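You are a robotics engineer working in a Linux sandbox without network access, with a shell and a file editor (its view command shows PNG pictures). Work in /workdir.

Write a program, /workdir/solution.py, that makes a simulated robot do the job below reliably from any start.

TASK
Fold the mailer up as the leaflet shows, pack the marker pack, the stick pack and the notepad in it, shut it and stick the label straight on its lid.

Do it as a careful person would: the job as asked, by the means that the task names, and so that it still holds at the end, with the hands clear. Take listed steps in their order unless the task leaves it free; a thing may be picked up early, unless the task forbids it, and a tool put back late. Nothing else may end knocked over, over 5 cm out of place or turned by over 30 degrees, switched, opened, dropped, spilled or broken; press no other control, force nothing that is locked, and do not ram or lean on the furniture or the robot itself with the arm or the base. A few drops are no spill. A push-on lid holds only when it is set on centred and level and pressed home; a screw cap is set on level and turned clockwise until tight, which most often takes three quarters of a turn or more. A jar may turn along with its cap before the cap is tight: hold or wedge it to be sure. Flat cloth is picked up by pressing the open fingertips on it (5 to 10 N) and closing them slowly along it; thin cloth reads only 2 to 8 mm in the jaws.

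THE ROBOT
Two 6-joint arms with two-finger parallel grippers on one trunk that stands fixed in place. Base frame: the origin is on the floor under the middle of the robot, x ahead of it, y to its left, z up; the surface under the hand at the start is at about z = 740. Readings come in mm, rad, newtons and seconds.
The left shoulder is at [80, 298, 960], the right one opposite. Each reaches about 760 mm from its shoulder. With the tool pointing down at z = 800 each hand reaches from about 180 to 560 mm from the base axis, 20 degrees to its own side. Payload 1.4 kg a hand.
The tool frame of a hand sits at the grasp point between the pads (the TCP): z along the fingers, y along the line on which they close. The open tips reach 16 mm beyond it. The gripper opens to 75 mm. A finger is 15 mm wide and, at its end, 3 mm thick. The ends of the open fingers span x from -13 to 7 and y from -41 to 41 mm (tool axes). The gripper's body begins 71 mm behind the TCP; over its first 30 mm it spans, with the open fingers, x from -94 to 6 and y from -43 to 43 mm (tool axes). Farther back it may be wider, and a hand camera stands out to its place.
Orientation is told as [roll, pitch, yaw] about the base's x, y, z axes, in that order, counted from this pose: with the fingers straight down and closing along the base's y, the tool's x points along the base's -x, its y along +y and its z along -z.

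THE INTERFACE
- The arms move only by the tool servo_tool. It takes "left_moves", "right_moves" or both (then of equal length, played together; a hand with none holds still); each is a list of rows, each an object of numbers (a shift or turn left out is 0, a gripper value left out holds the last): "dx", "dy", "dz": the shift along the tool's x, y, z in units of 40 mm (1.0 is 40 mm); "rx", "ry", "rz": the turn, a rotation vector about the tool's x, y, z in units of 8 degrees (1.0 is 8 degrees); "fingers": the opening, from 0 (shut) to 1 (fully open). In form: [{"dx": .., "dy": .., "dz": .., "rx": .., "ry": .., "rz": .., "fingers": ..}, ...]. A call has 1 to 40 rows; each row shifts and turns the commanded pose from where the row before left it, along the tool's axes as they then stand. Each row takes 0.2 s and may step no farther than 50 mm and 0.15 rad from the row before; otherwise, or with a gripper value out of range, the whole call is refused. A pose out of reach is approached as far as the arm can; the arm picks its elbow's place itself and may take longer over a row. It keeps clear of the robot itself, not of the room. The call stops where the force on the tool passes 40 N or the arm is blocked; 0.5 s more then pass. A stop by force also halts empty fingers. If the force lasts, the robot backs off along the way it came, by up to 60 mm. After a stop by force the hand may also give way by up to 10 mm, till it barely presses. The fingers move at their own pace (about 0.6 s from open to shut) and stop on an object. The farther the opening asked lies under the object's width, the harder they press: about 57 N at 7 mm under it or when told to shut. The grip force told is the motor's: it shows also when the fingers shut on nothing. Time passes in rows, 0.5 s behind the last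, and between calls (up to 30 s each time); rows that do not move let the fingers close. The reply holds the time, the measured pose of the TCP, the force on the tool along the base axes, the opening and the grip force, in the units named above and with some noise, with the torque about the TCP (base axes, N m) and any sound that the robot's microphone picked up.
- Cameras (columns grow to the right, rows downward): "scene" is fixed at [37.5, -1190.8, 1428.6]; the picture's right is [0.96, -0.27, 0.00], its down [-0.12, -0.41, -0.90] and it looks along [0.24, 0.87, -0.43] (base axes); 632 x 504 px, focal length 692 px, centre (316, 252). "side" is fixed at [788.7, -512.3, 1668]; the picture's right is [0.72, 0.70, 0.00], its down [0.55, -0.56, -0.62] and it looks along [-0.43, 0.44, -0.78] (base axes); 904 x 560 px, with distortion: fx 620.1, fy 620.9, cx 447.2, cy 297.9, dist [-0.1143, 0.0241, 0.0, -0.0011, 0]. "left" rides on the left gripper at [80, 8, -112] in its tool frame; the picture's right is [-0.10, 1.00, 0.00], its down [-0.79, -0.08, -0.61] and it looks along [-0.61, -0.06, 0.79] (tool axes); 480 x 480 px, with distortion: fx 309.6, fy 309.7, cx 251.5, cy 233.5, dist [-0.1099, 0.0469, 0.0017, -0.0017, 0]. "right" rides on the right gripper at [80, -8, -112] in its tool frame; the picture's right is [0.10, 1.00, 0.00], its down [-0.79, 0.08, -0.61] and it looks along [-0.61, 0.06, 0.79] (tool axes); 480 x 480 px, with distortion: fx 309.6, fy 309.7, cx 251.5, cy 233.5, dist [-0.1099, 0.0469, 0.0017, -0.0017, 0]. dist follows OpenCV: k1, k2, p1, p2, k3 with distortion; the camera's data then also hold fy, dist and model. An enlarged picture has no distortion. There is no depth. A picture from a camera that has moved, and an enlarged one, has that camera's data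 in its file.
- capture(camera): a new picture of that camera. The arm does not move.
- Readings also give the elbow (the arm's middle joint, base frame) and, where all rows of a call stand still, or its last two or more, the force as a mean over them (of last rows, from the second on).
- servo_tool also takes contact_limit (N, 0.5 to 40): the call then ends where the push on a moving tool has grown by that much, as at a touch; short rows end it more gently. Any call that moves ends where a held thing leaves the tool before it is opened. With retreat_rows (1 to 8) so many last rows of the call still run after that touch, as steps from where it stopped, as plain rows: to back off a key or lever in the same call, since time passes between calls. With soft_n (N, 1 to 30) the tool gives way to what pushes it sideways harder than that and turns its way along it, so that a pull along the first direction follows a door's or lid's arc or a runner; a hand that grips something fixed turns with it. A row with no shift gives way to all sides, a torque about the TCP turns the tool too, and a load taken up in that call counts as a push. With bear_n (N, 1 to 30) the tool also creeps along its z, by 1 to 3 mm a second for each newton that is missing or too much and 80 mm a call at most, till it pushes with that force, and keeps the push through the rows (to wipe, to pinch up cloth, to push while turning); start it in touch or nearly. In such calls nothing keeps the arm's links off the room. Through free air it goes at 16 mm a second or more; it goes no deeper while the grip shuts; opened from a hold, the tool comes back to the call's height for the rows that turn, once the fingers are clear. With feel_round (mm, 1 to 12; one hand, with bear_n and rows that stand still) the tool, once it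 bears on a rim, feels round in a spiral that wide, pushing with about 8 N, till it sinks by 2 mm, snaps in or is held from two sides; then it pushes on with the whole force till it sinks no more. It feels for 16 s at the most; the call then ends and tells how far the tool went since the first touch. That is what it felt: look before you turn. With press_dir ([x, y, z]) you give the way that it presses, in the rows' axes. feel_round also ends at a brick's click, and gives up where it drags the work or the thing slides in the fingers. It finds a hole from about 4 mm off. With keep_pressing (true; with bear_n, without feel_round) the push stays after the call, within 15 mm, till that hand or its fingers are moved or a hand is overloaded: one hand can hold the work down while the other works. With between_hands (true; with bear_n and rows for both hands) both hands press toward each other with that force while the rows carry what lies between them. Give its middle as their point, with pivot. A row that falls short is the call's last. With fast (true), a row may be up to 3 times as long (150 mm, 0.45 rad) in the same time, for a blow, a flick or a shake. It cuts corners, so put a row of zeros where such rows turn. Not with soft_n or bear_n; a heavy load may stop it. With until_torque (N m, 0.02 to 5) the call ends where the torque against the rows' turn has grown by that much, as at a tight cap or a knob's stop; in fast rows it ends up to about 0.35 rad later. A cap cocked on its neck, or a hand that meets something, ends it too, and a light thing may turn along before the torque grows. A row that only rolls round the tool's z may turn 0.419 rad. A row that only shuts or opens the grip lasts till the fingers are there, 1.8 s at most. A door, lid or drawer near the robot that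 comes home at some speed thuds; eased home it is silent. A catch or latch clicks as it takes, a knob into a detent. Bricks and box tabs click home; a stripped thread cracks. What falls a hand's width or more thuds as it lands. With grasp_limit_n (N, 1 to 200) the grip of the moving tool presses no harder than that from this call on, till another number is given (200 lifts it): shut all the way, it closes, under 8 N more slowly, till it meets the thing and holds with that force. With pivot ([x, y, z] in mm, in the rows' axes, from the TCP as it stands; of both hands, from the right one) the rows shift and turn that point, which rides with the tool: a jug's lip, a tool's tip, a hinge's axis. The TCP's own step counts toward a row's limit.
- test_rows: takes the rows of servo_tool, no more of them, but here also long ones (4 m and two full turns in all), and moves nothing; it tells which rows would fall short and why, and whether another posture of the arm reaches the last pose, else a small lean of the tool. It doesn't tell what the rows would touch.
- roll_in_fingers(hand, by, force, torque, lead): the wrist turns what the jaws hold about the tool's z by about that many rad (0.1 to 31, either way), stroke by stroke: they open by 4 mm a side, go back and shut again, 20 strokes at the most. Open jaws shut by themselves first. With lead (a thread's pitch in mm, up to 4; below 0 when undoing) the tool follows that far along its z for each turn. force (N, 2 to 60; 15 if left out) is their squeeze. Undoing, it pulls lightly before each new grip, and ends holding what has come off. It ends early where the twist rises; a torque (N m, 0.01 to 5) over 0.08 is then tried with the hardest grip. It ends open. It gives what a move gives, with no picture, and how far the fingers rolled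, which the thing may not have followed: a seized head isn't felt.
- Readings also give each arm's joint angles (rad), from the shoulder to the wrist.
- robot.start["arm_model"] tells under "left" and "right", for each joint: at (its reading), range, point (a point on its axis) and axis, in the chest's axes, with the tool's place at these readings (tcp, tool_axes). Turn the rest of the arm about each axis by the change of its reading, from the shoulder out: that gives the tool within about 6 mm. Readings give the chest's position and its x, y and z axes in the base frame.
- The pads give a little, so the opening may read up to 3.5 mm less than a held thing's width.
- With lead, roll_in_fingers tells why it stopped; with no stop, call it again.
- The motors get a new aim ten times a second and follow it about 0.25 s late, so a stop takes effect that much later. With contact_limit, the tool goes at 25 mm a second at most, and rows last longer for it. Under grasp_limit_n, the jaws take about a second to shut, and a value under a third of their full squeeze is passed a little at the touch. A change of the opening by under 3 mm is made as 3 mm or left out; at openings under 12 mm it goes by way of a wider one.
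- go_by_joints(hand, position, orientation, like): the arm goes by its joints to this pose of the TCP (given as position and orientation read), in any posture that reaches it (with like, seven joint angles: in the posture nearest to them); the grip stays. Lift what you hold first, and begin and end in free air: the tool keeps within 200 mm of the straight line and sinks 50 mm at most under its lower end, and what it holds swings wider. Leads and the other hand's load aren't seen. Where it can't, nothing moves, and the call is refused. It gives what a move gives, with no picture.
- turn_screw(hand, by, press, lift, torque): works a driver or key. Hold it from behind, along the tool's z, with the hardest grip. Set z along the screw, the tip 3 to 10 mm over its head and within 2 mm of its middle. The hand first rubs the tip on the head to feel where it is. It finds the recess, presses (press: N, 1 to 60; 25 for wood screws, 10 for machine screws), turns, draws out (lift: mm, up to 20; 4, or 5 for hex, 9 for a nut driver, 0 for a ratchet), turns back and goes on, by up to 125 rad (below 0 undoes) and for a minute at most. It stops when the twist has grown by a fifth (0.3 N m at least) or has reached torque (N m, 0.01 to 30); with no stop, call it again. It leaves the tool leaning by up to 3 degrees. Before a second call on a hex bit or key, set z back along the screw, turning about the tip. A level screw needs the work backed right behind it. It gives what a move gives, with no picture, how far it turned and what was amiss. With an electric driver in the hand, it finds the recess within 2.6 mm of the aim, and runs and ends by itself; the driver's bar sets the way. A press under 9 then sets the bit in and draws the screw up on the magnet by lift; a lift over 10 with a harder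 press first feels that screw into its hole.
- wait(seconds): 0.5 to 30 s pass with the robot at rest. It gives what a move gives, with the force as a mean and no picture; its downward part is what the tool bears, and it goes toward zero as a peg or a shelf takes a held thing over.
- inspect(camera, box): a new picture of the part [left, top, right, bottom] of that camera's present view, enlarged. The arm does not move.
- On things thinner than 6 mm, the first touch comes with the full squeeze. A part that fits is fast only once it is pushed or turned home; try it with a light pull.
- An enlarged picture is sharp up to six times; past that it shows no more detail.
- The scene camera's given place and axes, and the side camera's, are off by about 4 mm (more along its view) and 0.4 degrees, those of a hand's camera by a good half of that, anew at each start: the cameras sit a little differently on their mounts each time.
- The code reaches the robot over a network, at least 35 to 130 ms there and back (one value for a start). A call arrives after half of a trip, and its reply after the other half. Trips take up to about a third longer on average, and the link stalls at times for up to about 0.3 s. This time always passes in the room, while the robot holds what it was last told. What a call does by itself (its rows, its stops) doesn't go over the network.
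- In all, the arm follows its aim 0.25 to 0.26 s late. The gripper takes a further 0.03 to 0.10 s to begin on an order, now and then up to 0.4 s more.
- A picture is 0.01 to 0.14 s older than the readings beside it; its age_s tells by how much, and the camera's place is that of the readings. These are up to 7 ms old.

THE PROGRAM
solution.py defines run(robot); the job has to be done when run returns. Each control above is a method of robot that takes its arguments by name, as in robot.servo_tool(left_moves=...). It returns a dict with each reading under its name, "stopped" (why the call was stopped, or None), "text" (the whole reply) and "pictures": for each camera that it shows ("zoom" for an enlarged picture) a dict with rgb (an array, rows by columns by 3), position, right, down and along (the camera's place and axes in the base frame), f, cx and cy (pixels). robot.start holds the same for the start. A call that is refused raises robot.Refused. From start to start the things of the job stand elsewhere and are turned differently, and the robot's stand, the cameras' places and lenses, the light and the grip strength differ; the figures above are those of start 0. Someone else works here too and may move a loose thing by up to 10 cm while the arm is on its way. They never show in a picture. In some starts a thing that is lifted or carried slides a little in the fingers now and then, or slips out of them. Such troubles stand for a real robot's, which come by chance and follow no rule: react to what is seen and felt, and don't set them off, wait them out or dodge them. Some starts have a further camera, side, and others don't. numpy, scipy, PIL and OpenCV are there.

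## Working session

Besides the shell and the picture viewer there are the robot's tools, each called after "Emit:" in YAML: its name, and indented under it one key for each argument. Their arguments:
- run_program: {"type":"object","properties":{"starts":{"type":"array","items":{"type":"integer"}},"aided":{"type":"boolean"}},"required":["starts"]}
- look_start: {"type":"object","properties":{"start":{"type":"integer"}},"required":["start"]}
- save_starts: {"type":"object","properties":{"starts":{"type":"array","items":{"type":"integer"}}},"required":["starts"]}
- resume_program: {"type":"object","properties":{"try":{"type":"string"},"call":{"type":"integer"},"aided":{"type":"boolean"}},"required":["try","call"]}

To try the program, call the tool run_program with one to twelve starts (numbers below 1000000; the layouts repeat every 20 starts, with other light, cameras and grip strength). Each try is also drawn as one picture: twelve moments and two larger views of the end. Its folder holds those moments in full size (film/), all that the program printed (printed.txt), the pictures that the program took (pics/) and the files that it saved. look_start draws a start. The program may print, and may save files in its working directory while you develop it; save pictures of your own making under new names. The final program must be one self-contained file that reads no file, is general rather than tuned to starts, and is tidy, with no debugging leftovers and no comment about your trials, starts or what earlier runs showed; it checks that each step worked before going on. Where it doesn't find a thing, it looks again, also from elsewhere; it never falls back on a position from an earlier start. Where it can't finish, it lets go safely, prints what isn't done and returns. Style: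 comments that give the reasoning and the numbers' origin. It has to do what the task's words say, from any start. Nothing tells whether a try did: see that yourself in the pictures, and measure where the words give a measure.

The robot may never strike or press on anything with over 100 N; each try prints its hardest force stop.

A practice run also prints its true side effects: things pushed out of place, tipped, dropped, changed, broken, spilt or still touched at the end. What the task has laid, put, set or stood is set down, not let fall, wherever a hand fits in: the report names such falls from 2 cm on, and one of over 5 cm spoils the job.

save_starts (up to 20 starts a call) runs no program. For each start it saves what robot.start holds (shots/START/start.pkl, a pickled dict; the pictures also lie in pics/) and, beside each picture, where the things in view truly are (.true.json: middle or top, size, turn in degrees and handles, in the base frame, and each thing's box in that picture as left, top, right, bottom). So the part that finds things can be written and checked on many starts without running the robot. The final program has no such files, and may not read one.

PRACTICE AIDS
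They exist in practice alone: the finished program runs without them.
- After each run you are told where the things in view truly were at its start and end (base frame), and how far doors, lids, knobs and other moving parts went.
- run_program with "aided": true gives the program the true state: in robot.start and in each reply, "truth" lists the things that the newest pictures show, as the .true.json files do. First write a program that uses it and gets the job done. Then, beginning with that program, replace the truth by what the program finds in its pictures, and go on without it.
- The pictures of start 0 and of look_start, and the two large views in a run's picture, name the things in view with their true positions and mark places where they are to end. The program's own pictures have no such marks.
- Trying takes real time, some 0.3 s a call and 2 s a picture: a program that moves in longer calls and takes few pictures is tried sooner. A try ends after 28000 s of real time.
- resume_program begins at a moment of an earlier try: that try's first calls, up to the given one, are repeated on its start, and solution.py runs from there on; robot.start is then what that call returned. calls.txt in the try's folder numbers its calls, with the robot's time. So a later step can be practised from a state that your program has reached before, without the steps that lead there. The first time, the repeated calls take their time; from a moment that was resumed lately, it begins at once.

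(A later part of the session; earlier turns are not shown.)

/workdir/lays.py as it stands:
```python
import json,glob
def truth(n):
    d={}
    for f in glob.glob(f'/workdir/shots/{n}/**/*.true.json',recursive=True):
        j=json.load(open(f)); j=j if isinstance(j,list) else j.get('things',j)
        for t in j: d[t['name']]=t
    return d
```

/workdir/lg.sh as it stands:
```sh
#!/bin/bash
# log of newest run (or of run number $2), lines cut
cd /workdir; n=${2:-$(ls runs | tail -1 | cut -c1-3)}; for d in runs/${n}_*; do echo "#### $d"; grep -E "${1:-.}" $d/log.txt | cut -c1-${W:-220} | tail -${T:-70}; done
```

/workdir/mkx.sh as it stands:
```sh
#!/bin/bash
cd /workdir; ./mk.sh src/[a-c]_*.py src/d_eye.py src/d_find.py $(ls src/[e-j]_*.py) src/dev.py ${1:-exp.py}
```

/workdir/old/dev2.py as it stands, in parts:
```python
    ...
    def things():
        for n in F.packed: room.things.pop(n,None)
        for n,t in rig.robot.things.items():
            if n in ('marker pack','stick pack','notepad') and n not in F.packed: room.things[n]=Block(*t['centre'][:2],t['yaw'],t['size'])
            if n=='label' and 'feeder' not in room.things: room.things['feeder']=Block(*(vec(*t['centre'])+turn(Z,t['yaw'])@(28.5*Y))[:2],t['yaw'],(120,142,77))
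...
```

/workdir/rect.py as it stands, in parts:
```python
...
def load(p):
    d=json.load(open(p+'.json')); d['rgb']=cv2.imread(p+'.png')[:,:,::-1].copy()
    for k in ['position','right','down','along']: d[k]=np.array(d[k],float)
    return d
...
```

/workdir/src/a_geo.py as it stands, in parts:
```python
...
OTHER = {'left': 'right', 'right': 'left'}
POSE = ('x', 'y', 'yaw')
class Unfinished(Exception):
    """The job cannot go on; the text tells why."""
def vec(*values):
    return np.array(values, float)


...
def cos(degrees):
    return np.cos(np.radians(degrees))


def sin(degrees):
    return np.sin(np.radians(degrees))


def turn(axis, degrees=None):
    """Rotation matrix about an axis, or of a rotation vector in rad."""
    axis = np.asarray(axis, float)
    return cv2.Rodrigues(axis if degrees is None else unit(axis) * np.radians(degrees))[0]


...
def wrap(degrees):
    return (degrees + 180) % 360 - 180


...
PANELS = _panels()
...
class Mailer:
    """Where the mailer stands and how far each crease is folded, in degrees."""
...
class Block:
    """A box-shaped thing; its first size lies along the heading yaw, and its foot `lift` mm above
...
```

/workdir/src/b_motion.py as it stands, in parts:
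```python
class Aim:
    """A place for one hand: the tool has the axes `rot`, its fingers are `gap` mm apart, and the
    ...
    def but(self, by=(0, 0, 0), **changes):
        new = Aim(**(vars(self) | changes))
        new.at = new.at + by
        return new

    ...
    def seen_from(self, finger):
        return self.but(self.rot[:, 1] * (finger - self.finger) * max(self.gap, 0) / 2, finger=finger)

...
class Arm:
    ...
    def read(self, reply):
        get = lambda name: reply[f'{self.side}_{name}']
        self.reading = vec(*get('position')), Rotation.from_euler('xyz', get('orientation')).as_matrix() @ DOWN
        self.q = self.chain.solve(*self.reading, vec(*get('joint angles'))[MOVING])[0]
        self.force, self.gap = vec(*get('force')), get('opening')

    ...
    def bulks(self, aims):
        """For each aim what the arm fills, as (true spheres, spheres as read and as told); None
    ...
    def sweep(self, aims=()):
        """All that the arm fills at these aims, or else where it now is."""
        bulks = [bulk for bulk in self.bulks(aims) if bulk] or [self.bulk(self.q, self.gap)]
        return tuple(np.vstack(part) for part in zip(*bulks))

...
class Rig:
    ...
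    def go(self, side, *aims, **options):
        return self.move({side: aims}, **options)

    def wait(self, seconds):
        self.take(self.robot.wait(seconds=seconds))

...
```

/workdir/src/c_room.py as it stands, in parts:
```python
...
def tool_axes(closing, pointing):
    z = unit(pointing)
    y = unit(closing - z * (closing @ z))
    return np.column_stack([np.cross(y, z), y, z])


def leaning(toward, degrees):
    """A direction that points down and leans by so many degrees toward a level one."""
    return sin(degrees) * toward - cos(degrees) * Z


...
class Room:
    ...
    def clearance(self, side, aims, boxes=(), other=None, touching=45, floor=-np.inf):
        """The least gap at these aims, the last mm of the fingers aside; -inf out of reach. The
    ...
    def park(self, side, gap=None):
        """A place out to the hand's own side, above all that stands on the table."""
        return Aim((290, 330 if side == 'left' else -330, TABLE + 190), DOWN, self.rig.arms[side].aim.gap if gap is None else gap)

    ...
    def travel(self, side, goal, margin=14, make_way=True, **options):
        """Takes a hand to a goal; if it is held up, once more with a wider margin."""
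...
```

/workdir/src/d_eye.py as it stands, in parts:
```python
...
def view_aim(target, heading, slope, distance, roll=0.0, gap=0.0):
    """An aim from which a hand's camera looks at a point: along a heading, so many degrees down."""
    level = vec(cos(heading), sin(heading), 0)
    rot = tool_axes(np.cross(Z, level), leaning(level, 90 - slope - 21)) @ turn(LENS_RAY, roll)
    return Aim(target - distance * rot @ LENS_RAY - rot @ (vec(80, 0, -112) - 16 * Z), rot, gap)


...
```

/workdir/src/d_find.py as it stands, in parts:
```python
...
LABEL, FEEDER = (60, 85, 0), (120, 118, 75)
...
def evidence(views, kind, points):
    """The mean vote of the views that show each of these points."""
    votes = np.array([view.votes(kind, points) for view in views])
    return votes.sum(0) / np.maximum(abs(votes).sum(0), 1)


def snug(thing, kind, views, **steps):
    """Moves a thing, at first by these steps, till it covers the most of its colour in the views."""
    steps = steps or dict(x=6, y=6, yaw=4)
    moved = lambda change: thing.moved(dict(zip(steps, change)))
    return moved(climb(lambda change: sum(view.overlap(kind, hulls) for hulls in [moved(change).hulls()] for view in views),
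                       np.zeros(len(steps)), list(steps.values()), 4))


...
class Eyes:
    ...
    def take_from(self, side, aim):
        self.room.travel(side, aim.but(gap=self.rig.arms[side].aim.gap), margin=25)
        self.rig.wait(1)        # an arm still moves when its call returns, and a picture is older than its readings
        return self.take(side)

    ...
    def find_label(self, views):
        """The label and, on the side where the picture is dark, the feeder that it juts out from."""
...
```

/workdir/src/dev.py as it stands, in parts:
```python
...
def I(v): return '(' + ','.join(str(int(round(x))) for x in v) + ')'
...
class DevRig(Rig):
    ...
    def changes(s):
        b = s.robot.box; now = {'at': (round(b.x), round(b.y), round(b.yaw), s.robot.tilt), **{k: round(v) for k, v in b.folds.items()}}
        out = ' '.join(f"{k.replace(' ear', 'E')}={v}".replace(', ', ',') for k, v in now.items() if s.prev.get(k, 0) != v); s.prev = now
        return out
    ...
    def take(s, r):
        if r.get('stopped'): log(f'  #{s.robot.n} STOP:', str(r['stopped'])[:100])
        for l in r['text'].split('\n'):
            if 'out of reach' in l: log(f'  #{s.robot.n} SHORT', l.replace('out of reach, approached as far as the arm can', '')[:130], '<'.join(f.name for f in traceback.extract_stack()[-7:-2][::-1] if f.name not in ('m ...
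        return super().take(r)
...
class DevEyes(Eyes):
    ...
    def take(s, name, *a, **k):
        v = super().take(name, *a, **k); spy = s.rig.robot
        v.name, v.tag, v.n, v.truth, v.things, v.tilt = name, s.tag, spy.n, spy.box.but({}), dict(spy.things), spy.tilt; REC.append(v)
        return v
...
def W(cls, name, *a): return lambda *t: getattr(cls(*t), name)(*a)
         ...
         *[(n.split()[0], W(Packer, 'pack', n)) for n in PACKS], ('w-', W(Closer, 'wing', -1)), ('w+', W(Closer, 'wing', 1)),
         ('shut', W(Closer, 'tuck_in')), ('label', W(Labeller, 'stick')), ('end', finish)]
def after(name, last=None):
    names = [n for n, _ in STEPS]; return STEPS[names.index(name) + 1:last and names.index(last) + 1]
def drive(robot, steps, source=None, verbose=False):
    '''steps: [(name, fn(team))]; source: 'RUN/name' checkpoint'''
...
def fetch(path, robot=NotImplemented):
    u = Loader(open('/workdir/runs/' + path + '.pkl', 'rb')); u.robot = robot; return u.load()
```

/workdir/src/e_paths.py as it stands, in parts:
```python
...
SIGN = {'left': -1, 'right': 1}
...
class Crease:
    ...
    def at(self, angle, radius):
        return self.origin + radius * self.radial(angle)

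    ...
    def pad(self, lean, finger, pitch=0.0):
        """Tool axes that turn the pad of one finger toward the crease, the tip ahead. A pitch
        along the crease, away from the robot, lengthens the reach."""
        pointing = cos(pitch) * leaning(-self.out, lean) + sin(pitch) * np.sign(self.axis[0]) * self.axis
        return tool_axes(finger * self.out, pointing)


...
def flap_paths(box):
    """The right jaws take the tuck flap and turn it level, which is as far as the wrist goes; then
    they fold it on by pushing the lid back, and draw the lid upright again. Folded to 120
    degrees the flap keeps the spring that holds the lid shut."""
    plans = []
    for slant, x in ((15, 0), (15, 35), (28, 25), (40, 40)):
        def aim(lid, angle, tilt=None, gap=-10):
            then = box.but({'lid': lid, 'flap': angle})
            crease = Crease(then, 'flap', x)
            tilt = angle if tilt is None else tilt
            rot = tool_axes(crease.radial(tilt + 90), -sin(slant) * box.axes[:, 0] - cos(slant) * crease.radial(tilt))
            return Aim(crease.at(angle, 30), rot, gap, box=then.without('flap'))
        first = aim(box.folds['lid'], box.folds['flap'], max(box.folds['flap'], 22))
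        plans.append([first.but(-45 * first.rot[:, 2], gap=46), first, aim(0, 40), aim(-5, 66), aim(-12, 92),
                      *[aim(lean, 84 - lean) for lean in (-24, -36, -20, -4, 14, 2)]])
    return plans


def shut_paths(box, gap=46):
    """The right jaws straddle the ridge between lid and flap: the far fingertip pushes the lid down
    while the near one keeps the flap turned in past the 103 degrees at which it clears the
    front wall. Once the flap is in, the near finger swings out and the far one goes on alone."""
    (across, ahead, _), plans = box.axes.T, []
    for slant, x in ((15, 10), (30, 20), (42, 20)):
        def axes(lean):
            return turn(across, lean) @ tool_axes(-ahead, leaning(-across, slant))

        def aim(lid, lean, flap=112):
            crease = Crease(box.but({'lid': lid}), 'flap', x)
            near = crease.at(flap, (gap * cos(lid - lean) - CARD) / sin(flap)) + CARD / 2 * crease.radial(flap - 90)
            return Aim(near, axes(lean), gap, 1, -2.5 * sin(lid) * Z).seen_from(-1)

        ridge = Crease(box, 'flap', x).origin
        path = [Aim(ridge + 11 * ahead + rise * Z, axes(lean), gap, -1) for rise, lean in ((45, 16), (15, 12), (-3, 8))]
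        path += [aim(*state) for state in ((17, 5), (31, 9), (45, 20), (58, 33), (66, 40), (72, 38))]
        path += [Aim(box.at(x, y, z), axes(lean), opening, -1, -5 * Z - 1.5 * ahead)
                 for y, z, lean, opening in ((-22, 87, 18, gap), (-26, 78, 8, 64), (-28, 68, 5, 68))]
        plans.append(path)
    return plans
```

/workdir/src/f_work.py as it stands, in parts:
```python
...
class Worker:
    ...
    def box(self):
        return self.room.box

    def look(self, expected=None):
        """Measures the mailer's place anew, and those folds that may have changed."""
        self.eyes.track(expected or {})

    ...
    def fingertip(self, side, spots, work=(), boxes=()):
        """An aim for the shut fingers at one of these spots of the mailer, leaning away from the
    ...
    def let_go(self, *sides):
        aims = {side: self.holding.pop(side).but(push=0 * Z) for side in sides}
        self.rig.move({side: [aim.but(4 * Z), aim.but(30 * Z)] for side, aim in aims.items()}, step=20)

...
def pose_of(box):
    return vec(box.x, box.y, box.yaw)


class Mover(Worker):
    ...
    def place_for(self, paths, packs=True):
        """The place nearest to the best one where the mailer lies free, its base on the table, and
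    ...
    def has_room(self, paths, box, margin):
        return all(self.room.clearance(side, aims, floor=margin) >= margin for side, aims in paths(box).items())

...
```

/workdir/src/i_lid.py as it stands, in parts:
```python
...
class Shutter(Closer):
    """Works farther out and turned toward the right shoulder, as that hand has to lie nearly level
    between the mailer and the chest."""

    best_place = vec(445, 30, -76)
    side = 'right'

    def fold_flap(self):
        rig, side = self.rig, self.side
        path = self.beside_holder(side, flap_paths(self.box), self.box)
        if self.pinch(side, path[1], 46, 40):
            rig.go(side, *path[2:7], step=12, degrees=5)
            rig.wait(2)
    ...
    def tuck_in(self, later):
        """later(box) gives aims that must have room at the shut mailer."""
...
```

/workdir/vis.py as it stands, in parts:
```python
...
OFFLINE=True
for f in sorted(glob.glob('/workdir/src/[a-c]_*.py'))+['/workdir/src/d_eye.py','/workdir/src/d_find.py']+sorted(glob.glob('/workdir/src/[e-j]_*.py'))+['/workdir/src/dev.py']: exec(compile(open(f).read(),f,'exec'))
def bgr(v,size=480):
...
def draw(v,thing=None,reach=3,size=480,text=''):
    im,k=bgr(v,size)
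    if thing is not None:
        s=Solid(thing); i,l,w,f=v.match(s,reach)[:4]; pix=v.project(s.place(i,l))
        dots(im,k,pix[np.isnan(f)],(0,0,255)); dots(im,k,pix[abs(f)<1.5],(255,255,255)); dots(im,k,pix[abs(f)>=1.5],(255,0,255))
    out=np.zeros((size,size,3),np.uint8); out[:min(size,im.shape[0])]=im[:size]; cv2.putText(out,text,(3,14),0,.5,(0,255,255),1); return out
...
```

```bash
cd /workdir && cat > src/j_label.py <<'E'


# ------------------------------------------------------------------ the label

LID = 66.0                  # height of the shut lid's top
LABEL_PLACE = 20.0          # the label's middle along the mailer's x, as the leaflet shows it
FREE_END = 71.0             # what is left of the label beyond the jaws
TAB = LABEL[1] / 3          # the end that juts out from the feeder bends up over this length


class Sheet:
    """The label in the jaws. Its frame lies in the gripped end, where that leaves the jaws; the
    rest droops."""

    def __init__(self, origin, axes, droop=7.0):
        self.origin, self.axes, self.droop = origin, axes, droop

    def moved(self, changes):
        x, y, yaw, droop = (changes.get(name, 0) for name in (*POSE, 'droop'))
        return Sheet(self.origin + self.axes @ vec(x, y, 0), self.axes @ turn(Z, yaw), self.droop + droop)

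    def hulls(self):
        ends = self.axes @ turn(X, -self.droop) @ Y * FREE_END, self.axes @ Y * (FREE_END - LABEL[1])
        return [np.array([self.origin + x * self.axes[:, 0] + y for x in (-30, 30) for y in (0 * Z, end)]) for end in ends]

    def grip(self, swing, finger):
        """The shut jaws on this sheet, swung to one side in its plane, with one finger or the other on top."""
        return Aim(self.origin + self.axes @ vec(14 * sin(swing), -7 * abs(sin(swing)), 0),
                   tool_axes(finger * self.axes[:, 2], self.axes @ vec(-sin(swing), cos(swing), 0)), -10)

    def takes(self, aim, to):
        """Where an aim that holds this sheet has to go to bring it to another's place."""
        rot = to.axes @ self.axes.T
        return aim.but(at=to.origin + rot @ (aim.at - self.origin), rot=rot @ aim.rot)


def picking(label, tilt, swing, finger):
    """The lower pad passes the label's end and lifts it on its arc till it lies flat on the pad. The
    label bends only about its short axis, so the pads stay parallel to that. The upper finger has
    to stay above the feeder, which limits how deep the lower one goes."""
    axes, gap = label.axes @ turn(X, -tilt), min(75, 28 / cos(tilt))
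    held, deepest = LABEL[1] - FREE_END, min(18, gap * cos(tilt) - 5) / sin(tilt)

    def aim(angle, beyond):
        end = label.at(0, -TAB / 2 - TAB * cos(angle), FEEDER[2] + TAB * sin(angle))
        return Sheet(end + beyond * axes[:, 1], axes).grip(swing, finger).but(gap=gap, finger=-finger)

    arc = [aim(share * tilt, min(deepest, 18) * (1 - share) + held * share) for share in np.linspace(0, 1, 5)]
    start = arc[0].but(-6 * finger * arc[0].rot[:, 1])
    return [start.but(-45 * start.rot[:, 2]), start, *arc]


def laying(box, tilt=42):
    """Places of the label: over the lid, then on an arc about its far end, which touches and sticks first."""
    def place(angle, rise=0):
        reach = np.interp(angle, (8, tilt), (FREE_END - 3, FREE_END - 1))
        return Sheet(box.at(LABEL_PLACE, LABEL[1] / 2 - reach * cos(angle), LID + rise + reach * sin(angle)), box.axes @ turn(X, -tilt))

    return [place(tilt + 7, 25), *[place(angle) for angle in np.linspace(tilt + 7, 7, 5)]]


class Labeller(Worker):
    side = 'right'

    def lay_aims(self, box, swing, finger):
        over, *_, down = (sheet.grip(swing, finger).but(gap=14) for sheet in laying(box))
        return [over, down, down.but(-35 * box.axes[:, 1] + 8 * Z)]

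    def choose(self, box):
        """How to take the label, as (tilt, swing, finger): the first way that leaves room for taking
        it and for laying it on this mailer, else the one with the most."""
        room, best = self.room, (-np.inf, None)
        for tilt, swing, finger in itertools.product((45, 35, 55, 25, 65, 72, 80), (0, 15, -15, 30, -30), (-1, 1)):
            path = picking(self.eyes.label, tilt, swing, finger)
            gap = room.clearance(self.side, [*path[:2], path[-1], path[-1].but(80 * Z)], [box], floor=best[0])
            if gap > best[0]:
                gap = min(gap, max(room.clearance(self.side, self.lay_aims(box, swing, finger), [box]), -100))
                best = max(best, (gap, (tilt, swing, finger)), key=lambda own: own[0])
            if gap > 4:
                break
        if best[1] is None:
            raise Unfinished('the label is out of reach')
        return best[1]

    def needs(self, place):
        """What gives, for a mailer near this place, the aims that must have room to lay the label."""
        shut = Mailer(*place, dict.fromkeys(PANELS, 90.0))
        _, swing, finger = self.choose(shut)
        return lambda box: self.lay_aims(box, swing, finger)

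    def settle(self, aim):
        """Goes to an aim, and on by what the hand reads to be short of it. Gives that lead."""
        arm, lead = self.rig.arms[self.side], np.zeros(3)
        for _ in range(2):
            self.rig.go(self.side, aim.but(lead), step=8)
            self.rig.wait(0.5)
            lead = lead + np.clip(aim.at - arm.here(aim.finger).at, -6, 6)
        self.rig.go(self.side, aim.but(lead), step=8)
        return lead

    def views_of(self, target, side, places):
        views = []
        for heading, slope in places:
            aim = view_aim(target, -SIGN[side] * heading, slope, 290)
            if len(views) < 2 and self.room.clearance(side, [aim], [self.box], self.rig.arms[OTHER[side]].sweep(), 0) > 15:
                views.append(self.eyes.take_from(side, aim))
        return views + [self.eyes.take(name, target, 130) for name in self.eyes.fixed]

    def pick(self):
        """Takes the label off the feeder. Gives how it is gripped, as (swing, finger)."""
        rig, room, eyes, side = self.rig, self.room, self.eyes, self.side
        room.travel(OTHER[side], room.park(OTHER[side]))
        if not eyes.find_label(self.views_of(eyes.label.at(0, 0, FEEDER[2]), side, ((0, 75), (-40, 65), (40, 65), (0, 55), (-30, 48), (70, 65)))):
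            raise Unfinished('the label is out of sight')
        way = self.choose(self.box)
        room.travel(side, picking(eyes.label, *way)[0], margin=10)
        rig.wait(1)
        # Seen from here, the label shows where it is for this very posture of the arm.
        label = snug(eyes.label, 'label', [eyes.take(side)], x=2, y=2, yaw=1)
        path = picking(label if np.hypot(label.x - eyes.label.x, label.y - eyes.label.y) < 12 else eyes.label, *way)
        lead = self.settle(path[0])
        path = [aim.but(lead) for aim in path]
        rig.go(side, path[1], step=8)
        rig.go(side, *path[2:], step=3)
        rig.go(side, path[-1].but(gap=14), step=3)
        rig.go(side, path[-1].but(gap=-10), grasp_limit_n=200)
        rig.wait(1)
        rig.go(side, *[path[-1].but(rise * Z, gap=-10) for rise in (15, 85)], step=6, carrying=True)
        return way[1:]

    def in_hand(self, swing, finger):
        """The label as the pictures show it in the jaws, and the hand's place for that; None if it isn't there."""
        self.rig.wait(1)
        here, grip = self.rig.arms[self.side].here().but(gap=-10), Sheet(0 * Z, np.eye(3)).grip(swing, finger)
        sheet = Sheet(here.at - here.rot @ grip.rot.T @ grip.at, here.rot @ grip.rot.T)
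        views = self.views_of(sheet.hulls()[0].mean(0), OTHER[self.side], itertools.product((-110, -90, -60, -30), (55, 72)))
        sheet = snug(sheet, 'label', views, x=4, y=4, yaw=5, droop=6)
        corners, shares = sheet.hulls()[0], np.linspace(0.1, 0.9, 9)
        inside = corners[0] + shares[:, None, None] * (corners[1] - corners[0]) + shares[:, None] * (corners[2] - corners[0])
        return (sheet, here) if evidence(views, 'label', inside).mean() > -0.2 else None

    def stick(self):
        rig, room, side, other = self.rig, self.room, self.side, OTHER[self.side]
        arm = rig.arms[side]
        for _ in range(3):
            way, over = self.pick(), laying(self.box)[0]
            grip = over.grip(*way)
            arm.load = np.array([[*(corner - grip.tcp) @ grip.rot, 12] for corner in over.hulls()[0]])
            room.travel(side, grip, step=25, carrying=True)
            arm.load, self.holding[side] = arm.load[:0], arm.aim
            self.look()
            seen = self.in_hand(*way)
            if seen:
                break
            del self.holding[side]
        else:
            raise Unfinished('could not take the label')
        sheet, grip = seen
        path = [sheet.takes(grip, place) for place in laying(self.box)]
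        press = self.fingertip(other, [(LABEL_PLACE, 10, LID)], path[-1:])
        room.travel(other, room.park(other, 0))
        lead = self.settle(path[0])
        rig.go(side, *[aim.but(lead) for aim in path[1:]], step=6, carrying=True)
        # The jaws would drag the mailer along by the label's glue, so the other hand presses on it first.
        self.holding[side] = arm.aim
        room.travel(other, press.but(30 * Z))
        self.press({other: press}, 12)
        aim = arm.aim.but(gap=0).seen_from(-way[1]).but(gap=14)
        rig.go(side, aim, step=8)
        rig.go(side, *[aim.but(-far * self.box.axes[:, 1] + far / 10 * Z) for far in (8, 16, 30, 45)], step=6)
        del self.holding[side]
        self.let_go(other)
        room.travel(other, room.park(other))
        self.look()
        self.smooth()

    def smooth(self):
        """Presses the label down all along, with the open fingertips."""
        side, rot = self.side, tool_axes(-self.box.axes[:, 0], -Z)
        for y in (32, 0, -32):
            aim = Aim(self.box.at(LABEL_PLACE, y, LID), rot, 36)
            self.room.travel(side, aim.but(20 * Z))
            self.press({side: aim}, 12)
            self.rig.wait(1)
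            self.let_go(side)
E
python3 - <<'E'
s=open('/workdir/src/dev.py').read()
s=s.replace("('shut', W(Closer, 'tuck_in'))","('shut', lambda *t: Shutter(*t).tuck_in(Labeller(*t).needs(Shutter.best_place)))")
s=s.replace('''        out = ' '.join(''','''        t = s.robot.things.get('label')
        if t: now['L'] = I((*t['centre'], t['yaw'], t['tilt'], *t['foot_top_z']))
        out = ' '.join(''')
open('/workdir/src/dev.py','w').write(s)
E
cat > k2.py <<'E'
exec(open('vis.py').read())
from lays import truth
rig,room,eyes,spy=fetch('091_start2/cp_w+')
room.clutter[:]=1000; b0=room.box
L=Labeller(rig,room,eyes); S=Shutter(rig,room,eyes)
for n in range(20):
    t0=time.time(); lab=truth(n)['label']; label=Block(*lab['centre'][:2],lab['yaw'],LABEL,75)
    eyes.label=label; room.things={'feeder':Block(*label.at(0,28.5)[:2],label.yaw,(120,142,77))}
    later=L.needs(S.best_place); paths=lambda box: {'right': flap_paths(box)[0] + shut_paths(box)[0] + later(box)}
    g=S.place_for(paths); sh=g.but(dict.fromkeys(PANELS,90.)); w=L.choose(sh); p=picking(label,*w)
    print(n,I((label.x,label.y,wrap(label.yaw))),I(pose_of(g)),S.has_room(paths,g,2),w,round(room.clearance('right',p,[sh]),0),round(room.clearance('right',L.lay_aims(sh,*w[1:]),[sh]),0),f'{time.time()-t0:.0f}s')
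E
python3 k2.py
```

```text
0 (359,-420,-77) (450,30,-76) False (45, 0, 1) 20.0 18.0 6s
1 (256,-389,-79) (450,30,-76) False (72, 0, 1) 7.0 18.0 6s
2 (478,-359,-59) (450,30,-76) False (45, 0, 1) 20.0 18.0 6s
3 (405,-472,-52) (450,30,-76) False (45, 0, 1) 20.0 18.0 6s
4 (385,-205,-102) (450,30,-76) False (45, 0, -1) 20.0 18.0 5s
5 (489,-236,-95) (450,30,-76) False (45, 0, -1) 20.0 18.0 6s
6 (268,-364,-70) (450,30,-76) False (72, 0, 1) 9.0 18.0 7s
7 (395,-347,-77) (450,30,-76) False (45, 0, -1) 20.0 18.0 6s
8 (398,-379,-84) (450,30,-76) False (45, 0, -1) 20.0 18.0 6s
9 (458,-408,-78) (450,30,-76) False (45, 0, -1) 20.0 18.0 5s
10 (529,-198,-88) (450,30,-76) False (45, 0, -1) 20.0 18.0 5s
11 (284,-310,-97) (450,30,-76) False (65, 0, -1) 12.0 18.0 7s
12 (352,-286,-63) (440,30,-76) False (45, 15, 1) 10.0 10.0 6s
13 (515,-412,-113) (450,30,-76) False (45, 0, -1) 20.0 18.0 6s
14 (639,-242,-122) (450,30,-76) False (45, 0, -1) 20.0 18.0 6s
15 (581,-488,-82) (450,30,-76) False (45, 0, -1) 20.0 18.0 6s
16 (419,-369,-82) (450,30,-76) False (45, 0, -1) 20.0 18.0 6s
17 (289,-285,-99) (450,30,-76) False (65, 0, -1) 20.0 18.0 7s
18 (462,-426,-115) (450,30,-76) False (45, 0, -1) 20.0 18.0 6s
19 (503,-336,-74) (450,30,-76) False (45, 0, -1) 20.0 18.0 6s
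```

```bash
cd /workdir && cat > k2.py <<'E'
exec(open('vis.py').read())
rig,room,eyes,spy=fetch('091_start2/cp_w+')
for pose in ((450,30,-76),(440,30,-76),(430,30,-76),(440,10,-83),(440,0,-76),(425,50,-76)):
    box=Mailer(*pose,room.box.folds)
    print(pose,[round(room.clearance('right',p),0) for p in flap_paths(box)],[round(room.clearance('right',p),0) for p in shut_paths(box)],[''.join('#' if b else '.' for b in rig.arms['right'].bulks(p)) for p in shut_paths(box)+flap_paths(box)[:2]])
E
python3 k2.py
```

```text
(450, 30, -76) [-inf, -inf, np.float64(26.0), np.float64(1.0)] [-inf, -inf, -inf] ['....########', '...#########', '##.#########', '..#########', '..#########']
(440, 30, -76) [-inf, -inf, np.float64(26.0), np.float64(1.0)] [-inf, -inf, np.float64(82.0)] ['....########', '#..#########', '############', '..#########', '.##########']
(430, 30, -76) [-inf, np.float64(32.0), np.float64(26.0), np.float64(1.0)] [-inf, -inf, np.float64(82.0)] ['....########', '##.#########', '############', '..#########', '###########']
(440, 10, -83) [-inf, np.float64(32.0), np.float64(26.0), np.float64(1.0)] [-inf, np.float64(87.0), np.float64(82.0)] ['...#########', '############', '############', '.##########', '###########']
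(440, 0, -76) [np.float64(43.0), np.float64(32.0), np.float64(26.0), np.float64(1.0)] [-inf, -inf, np.float64(82.0)] ['...#########', '##.#########', '############', '###########', '###########']
(425, 50, -76) [-inf, -inf, np.float64(26.0), np.float64(1.0)] [-inf, -inf, np.float64(82.0)] ['....########', '##.#########', '############', '..#########', '.##########']
```

```bash
cd /workdir && sed -i 's/for slant, x in ((15, 0), (15, 35), (28, 25), (40, 40)):/for slant, x in ((28, 25), (15, 35), (40, 40)):/; s/for slant, x in ((15, 10), (30, 20), (42, 20)):/for slant, x in ((42, 20), (30, 20)):/' src/e_paths.py && sed -i 's/best_place = vec(445, 30, -76)/best_place = vec(435, 20, -76)/' src/i_lid.py && cat > exp.py <<'E'
def run(robot):
    drive(robot, after('w+'), '091_start2/cp_w+', True)
E
./mkx.sh
```

```text
built
```

Emit:
resume_program:
  try: "091_start2"
  call: 673
  aided: true

```text
start 2: the program ran to its end; ended at 1394 s after 152 calls; force stops 0; side effects: none; picture: runs/092_start2/film.png
truly, at the start (base frame, mm): mailer middle [383.0, 50.0, 741.0], turned -91.0 degrees; marker pack middle [549.0, 373.0, 750.0], turned 176.0 degrees; mailer inside top [387.0, 50.0, 743.0], turned -91.0 degrees; stick pack middle [503.0, 534.0, 750.0], turned -147.0 degrees; notepad middle [352.0, 505.0, 749.0], turned 48.0 degrees; label middle [478.0, -359.0, 815.0], turned -59.0 degrees; label feeder middle [513.0, -338.0, 777.0], turned -59.0 degrees; mailer left inner wall middle [386.0, 257.0, 741.0], turned to 0.0 degrees (shut 90.0, open 0.0); mailer left front ear middle [290.0, 180.0, 741.0], turned to -0.0 degrees (shut 90.0, open 0.0); mailer left wall top middle [385.0, 221.0, 741.0], turned to 0.0 degrees (shut 90.0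, open 0.0); mailer left outer wall middle [385.0, 186.0, 741.0], turned to 0.0 degrees (shut 90.0, open 0.0); mailer right inner wall middle [380.0, -158.0, 741.0], turned to 0.0 degrees (shut 90.0, open 0.0); mailer right wall top middle [380.0, -122.0, 741.0], turned to 0.0 degrees (shut 90.0, open 0.0); mailer left back ear middle [480.0, 177.0, 741.0], turned to 0.0 degrees (shut 90.0, open 0.0); mailer front wall middle [287.0, 51.0, 741.0], turned to 0.0 degrees (shut 90.0, open 0.0); mailer right outer wall middle [381.0, -86.0, 741.0], turned to 0.0 degrees (shut 90.0, open 0.0)
truly, at the end (base frame, mm): mailer middle [439.0, 10.0, 741.0], turned -80.0 degrees; marker pack middle [476.0, 14.0, 753.0], turned 96.0 degrees; mailer inside top [443.0, 11.0, 743.0], turned -80.0 degrees; stick pack middle [423.0, 7.0, 753.0], turned 100.0 degrees; notepad middle [437.0, 9.0, 773.0], turned -80.0 degrees; label middle [440.0, -15.0, 806.0], turned -81.0 degrees; mailer left wall top middle [421.0, 109.0, 806.0], turned to 92.3 degrees (shut 90.0, open 0.0); mailer left front ear middle [386.0, 102.0, 773.0], turned to 89.6 degrees (shut 90.0, open 0.0); mailer left outer wall middle [420.0, 112.0, 774.0], turned to 89.6 degrees (shut 90.0, open 0.0); mailer left inner wall middle [422.0, 105.0, 774.0], turned to 87.0 degrees (shut 90.0, open 0.0); label feeder middle [513.0, -338.0, 777.0], turned -59.0 degrees; mailer left lid wing middle [423.0, 98.0, 780.0], turned to 95.0 degrees (shut 90.0, open 0.0); mailer right wall top middle [457.0, -89.0, 807.0], turned to 87.0 degrees (shut 90.0, open 0.0); mailer right outer wall middle [457.0, -92.0, 774.0], turned to 89.6 degrees (shut 90.0, open 0.0); mailer right inner wall middle [456.0, -85.0, 775.0], turned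 to 92.4 degrees (shut 90.0, open 0.0); mailer right lid wing middle [455.0, -79.0, 780.0], turned to 94.2 degrees (shut 90.0, open 0.0)
truly, parts that move: mailer left inner wall turns from 90 (shut) to 0 (open) degrees: 0 at the start, 0 to 87 on the way, 87 at the end; mailer left front ear turns from 90 (shut) to 0 (open) degrees: -0 at the start, -0 to 89.6 on the way, 89.6 at the end; mailer left wall top turns from 90 (shut) to 0 (open) degrees: 0 at the start, 0 to 93 on the way, 92.3 at the end; mailer left outer wall turns from 90 (shut) to 0 (open) degrees: 0 at the start, 0 to 89.6 on the way, 89.6 at the end; mailer right inner wall turns from 90 (shut) to 0 (open) degrees: 0 at the start, 0 to 92.4 on the way, 92.4 at the end; mailer right wall top turns from 90 (shut) to 0 (open) degrees: 0 at the start, 0 to 87.6 on the way, 87 at the end; mailer left back ear turns from 90 (shut) to 0 (open) degrees: 0 at the start, 0 to 89.6 on the way, 89.6 at the end; mailer front wall turns from 90 (shut) to 0 (open) degrees: 0 at the start, 0 to 91.2 on the way, 89.2 at the end
```

```bash
cd /workdir && W=170 T=200 ./lg.sh '.' | grep -v "travel" | tail -130
```

```text
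#### runs/092_start2
  #675 pinch l(-65,-69,44) e(-3,-4,-3) F(0,0,2) o26    > 
  #676 pinch l(-65,-67,43) e(-3,-2,-4) F(1,3,0) o3    > at=(380,33,-93,0)
  #678 slide_to l(-32,-23,43) e(-1,-3,-4) F(-1,-4,1) o3    > at=(437,18,-76,0)
  #679 withdraw l(-63,-66,43) e(-1,-2,-4) F(-2,-2,1) o26    > 
  #680 withdraw l(-89,-66,80) e(-1,-2,-4) F(2,3,0) o26    > 
 #688 look 4 [437,18,-76] wing+=94 wing-=95
  #690 pinch l(-46,-69,44) e(0,-4,-3) F(-2,-2,2) o26    > 
  #691 pinch l(-44,-66,45) e(2,-1,-2) F(0,1,2) o3    > at=(438,14,-75,0)
  #693 bear l(-45,-65,44) e(1,-1,-3) F(0,0,1) o3    > 
  #694 bear l(-46,-65,43) e(0,0,-4) F(-2,-2,12) o3    > 
  #695 bear l(-47,-64,43) e(-1,0,-5) F(1,1,8) o3    > 
 #700 look 3 [438,14,-75] wing+=94 wing-=95
  #702 pinch r(24,67,219) e(-1,2,-2) F(2,-6,-1) o45    > 
  #703 pinch r(24,64,216) e(-1,-2,-5) F(0,4,6) o2    > at=(438,15,-75,0) back=88 flap=21
  #705 fold_flap r(24,110,176) e(-1,2,5) F(2,-6,3) o2    > at=(439,15,-75,0) back=85 lid=-26 flap=114
  #707 fold_flap r(23,6,191) e(-2,1,0) F(-1,4,-1) o2    > at=(439,15,-75,1) front=91 back=91 lid=13 flap=69
  #709 fold_flap r(25,33,193) e(0,2,-1) F(2,-3,2) o2    > at=(439,15,-75,0) front=90 lid=2 flap=80
  #710 withdraw r(23,32,192) e(-2,2,-2) F(1,-2,0) o46    > flap=64
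  #711 withdraw r(44,-8,197) e(-2,1,-1) F(-1,2,-3) o46    > 
 #716 look 3 [439,15,-75] lid=2 flap=64 wing+=94 wing-=95
  #718 shut r(17,67,209) e(-3,0,2) F(0,-6,2) o46    > lid=9 flap=74
  #719 shut r(16,70,198) e(-4,2,10) F(1,-3,7) o46    > lid=10 flap=98
  #720 shut r(16,40,164) e(-4,5,2) F(1,-2,0) o46    > lid=13 flap=120
  #721 withdraw l(-50,-64,45) e(1,1,-3) F(1,2,0) o26    > 
  #722 withdraw l(-102,-66,91) e(0,-2,-4) F(1,2,-1) o26    > 
  #723 shut r(16,23,151) e(-4,7,5) F(1,4,4) o46    > lid=25
  #724 shut r(18,-4,130) e(-2,-3,-1) F(-1,1,4) o46    > lid=47 flap=112
  #725 shut r(20,-20,108) e(0,-7,-7) F(0,2,0) o46    > at=(438,12,-75,0) lid=64 flap=107
  #726 shut r(19,-22,98) e(-1,-3,-5) F(1,-1,5) o46    > at=(444,14,-75,0) front=91 lid=71 flap=103 top-=92
  #727 shut r(18,-15,98) e(-2,3,4) F(1,-5,8) o46    > at=(450,18,-75,0)
  #728 shut r(22,-24,80) e(2,-2,-7) F(0,-3,3) o46    > front=90 lid=84 flap=96
  #729 shut r(23,-28,72) e(3,-2,-6) F(-1,-2,3) o64    > front=89 lid=88 flap=91
  #730 shut r(22,-36,66) e(2,-8,-2) F(4,-3,12) o67    > at=(447,16,-76,0) lid=91 flap=88
  #731 bear r(23,-36,66) e(3,-8,-4) F(0,-2,8) o67    > 
  #732 bear r(24,-37,64) e(4,-9,-5) F(3,-1,17) o67    > 
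  #733 bear r(24,-37,64) e(4,-9,-5) F(4,-3,15) o67    > 
  #734 bear r(24,-37,64) e(4,-9,-6) F(3,-3,16) o67    > 
  #736 shut r(20,-28,157) e(0,0,-1) F(0,0,-2) o67    > 
 #744 look 4 [447,16,-76] lid=91 flap=88 wing+=94 wing-=95
== shut done, call 744, 277s real, clock 1260
  #757 settle r(394,-123,89) e(0,2,0) F(3,3,-1) o39    > 
  #759 settle r(395,-123,92) e(1,4,2) F(3,2,-1) o39    > 
  #761 settle r(393,-126,89) e(0,3,1) F(0,1,1) o39    > 
  #762 pick r(384,-96,56) e(0,2,0) F(0,-3,2) o39    > 
  #763 pick r(380,-91,81) e(-1,-2,-3) F(0,-2,-2) o39    > L=(479,-358,822,-59,0,815,828)
  #764 pick r(383,-88,80) e(2,1,-3) F(-2,0,1) o14    > L=(479,-358,824,-59,13,815,832)
  #765 pick r(382,-86,82) e(1,3,-1) F(1,0,1) o0    > L=(478,-359,825,-59,0,815,835)
  #767 pick r(380,-89,167) e(-1,0,-1) F(-1,0,-3) o0    > L=(466,-365,886,-59,49,854,918)
 #773 look 3 [447,16,-76] lid=91 flap=88 wing+=94 wing-=95
  #778 settle r(20,1,145) e(-1,4,2) F(2,-3,0) o0    > L=(469,-3,867,-77,47,837,898)
  #780 settle r(22,-4,142) e(1,2,1) F(-2,4,-1) o0    > L=(463,-6,863,-77,49,832,894)
  #782 settle r(19,-2,144) e(0,3,2) F(2,-3,1) o0    > L=(466,-3,866,-77,47,835,896)
  #783 stick r(21,-25,72) e(1,1,-1) F(1,1,2) o0    > L=(453,-8,816,-77,4,806,825)
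  #785 press l(21,4,67) e(1,-6,4) F(1,5,12) o0    > at=(446,16,-76,0) L=(453,-8,815,-78,2,805,825)
  #786 press l(20,5,66) e(0,-5,0) F(-2,-1,14) o0    > 
  #787 press l(20,5,66) e(0,-5,-1) F(-4,-4,13) o0    > 
  #788 stick r(23,-24,72) e(3,2,-1) F(-1,0,-2) o14 HANDS-4   > 
  #789 stick r(19,-68,78) e(0,3,1) F(0,4,-2) o14    > L=(449,-9,806,-78,2,805,808)
  #790 let_go l(26,11,94) e(6,1,-4) F(-3,-5,0) o0  IK3  > flap=89 L=(449,-9,806,-78,2,804,808)
 #799 look 4 [446,16,-76] lid=91 flap=89 wing+=94 wing-=95
  #801 press r(27,15,49) e(7,-17,-14) F(2,-4,1) o35  IK43  > 
  #802 press r(29,17,53) e(9,-15,-13) F(0,-4,10) o35  IK43  > 
  #803 press r(24,31,65) e(4,-1,0) F(-1,2,26) o35  IK43  > 
  #805 let_go r(26,24,84) e(6,-8,-15) F(0,0,0) o35  IK46  > 
  #807 press r(19,12,69) e(-1,12,6) F(1,1,18) o35  IK22  > 
  #808 press r(18,17,69) e(-2,17,3) F(1,0,24) o35  IK22  > 
  #809 press r(19,16,74) e(-1,16,4) F(0,-1,24) o35  IK23  > 
  #811 let_go r(21,11,94) e(1,11,-10) F(-1,3,0) o35  IK34  > 
  #814 press r(16,-18,81) e(-4,14,18) F(2,1,23) o35    > at=(439,10,-80,0) L=(440,-15,806,-81,2,804,808)
  #815 press r(19,-23,64) e(-1,9,-2) F(3,-2,16) o35    > 
  #816 press r(20,-27,70) e(0,5,3) F(2,1,22) o35    > 
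  #818 SHORT right hand : row 3 (row 3: joint 4 at its end (1 is at the shoulder); short by 9.0 mm and 0.035 rad) let_go<smooth<stick<<lambda> {'l': '(-7,4,110,70,90,-4)'
  #819 let_go r(14,-10,90) e(-6,22,-11) F(-1,1,0) o35  IK75  > 
== label done, call 819, 465s real, clock 1387
  #822 STOP: stopped in row 13 (right hand): the arm was blocked; the commanded pose is now the measured one
  #823 STOP: stopped in row 1 (right hand): the arm was blocked; the commanded pose is now the measured one
LABEL (25,-3,66) turn -1.0 tilt 2 [804.0, 808.0] [439,10,-80] lid=91 flap=89 wing+=94 wing-=95
== end done, call 825, 472s real, clock 1394
```

```bash
cd /workdir; python3 - <<'E'
s=open('/workdir/src/j_label.py').read()
a=s.index('    def smooth(self):')
s=s[:a]+'''    def smooth(self):
        """Presses the label down all along, with the open fingertips."""
        (across, ahead, _), side = self.box.axes.T, self.side
        plans = [[Aim(self.box.at(LABEL_PLACE, y, LID), tool_axes(-across, leaning(ahead, pitch)), 36, push=-12 * Z) for y in (32, 0, -32)]
                 for pitch in (10, 20, 30, 40)]
        for aim in self.room.best(side, plans, [self.box], enough=10)[0]:
            self.room.travel(side, aim.but(20 * Z, push=0 * Z))
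            self.press({side: aim.but(push=0 * Z)}, 12)
            self.rig.wait(1)
            self.let_go(side)
'''
open('/workdir/src/j_label.py','w').write(s)
E
cat > k1.py <<'E'
exec(open('vis.py').read())
L=fetch('084_start14/looks')
for i,l in enumerate(L): print(i,l['tag'],l['n'],l['expected'].keys() and {k:(round(v),round(l['truth'].folds[k])) for k,v in l['expected'].items()},[v.name for v in l['views']])
ims=[]
for i in [i for i,l in enumerate(L) if l['tag'] in ('fe+','be+')][:3]:
    l=L[i]; vs=l['views']; ims+=[draw(v,l['truth'],3,420,f"{l['tag']} {v.name}") for v in vs]+[np.zeros((420,420,3),np.uint8)]*(4-len(vs))
sheet(ims,4)
E
python3 k1.py | cut -c1-170
```

```text
0 lay 118 dict_keys([]) ['left', 'right', 'scene', 'side']
1 lay 135 dict_keys([]) ['left', 'right', 'scene', 'side']
2 lay 152 dict_keys([]) ['left', 'right', 'scene', 'side']
3 front 174 {'front': (12, 9)} ['left', 'scene', 'side']
4 front 190 {'front': (88, 89), 'front ear-': (-8, -22), 'front ear+': (-8, -22)} ['left', 'right', 'scene', 'side']
5 fe- 212 {'front ear-': (88, 91), 'front': (89, 89)} ['left', 'right', 'scene', 'side']
6 fe+ 234 {'front ear+': (88, 91), 'front': (89, 89)} ['left', 'right', 'scene', 'side']
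7 be- 254 {'back ear-': (12, 11)} ['left', 'scene', 'side']
8 be- 267 {'back ear-': (90, 94)} ['left', 'right', 'scene', 'side']
9 be+ 287 {'back ear+': (12, 10)} ['right', 'scene', 'side']
10 be+ 300 {'back ear+': (90, 95)} ['left', 'right', 'scene', 'side']
11 sf- 319 {'outer-': (0, 0), 'top-': (8, 5), 'inner-': (18, 25)} ['left', 'scene', 'side']
12 sf- 335 {'outer-': (21, 23), 'top-': (5, 6), 'inner-': (39, 36)} ['left', 'right', 'scene', 'side']
13 sf+ 355 {'outer+': (0, 0), 'top+': (8, 0), 'inner+': (18, 24)} ['right', 'scene', 'side']
14 sf+ 371 {'outer+': (21, 24), 'top+': (5, 1), 'inner+': (39, 39)} ['left', 'right', 'scene', 'side']
15 walls 381 {'back': (28, 26), 'lid': (0, 0)} ['left', 'scene', 'side']
16 walls 393 {'back': (56, 50), 'lid': (0, 0)} ['right', 'scene', 'side']
17 walls 408 {'back': (84, 87), 'lid': (0, -2)} ['left', 'scene', 'side']
18 walls 438 {'back': (90, 87), 'lid': (-2, -2)} ['left', 'right', 'scene', 'side']
19 walls 471 {'back': (90, 89), 'lid': (-2, -1)} ['left', 'right', 'scene', 'side']
```

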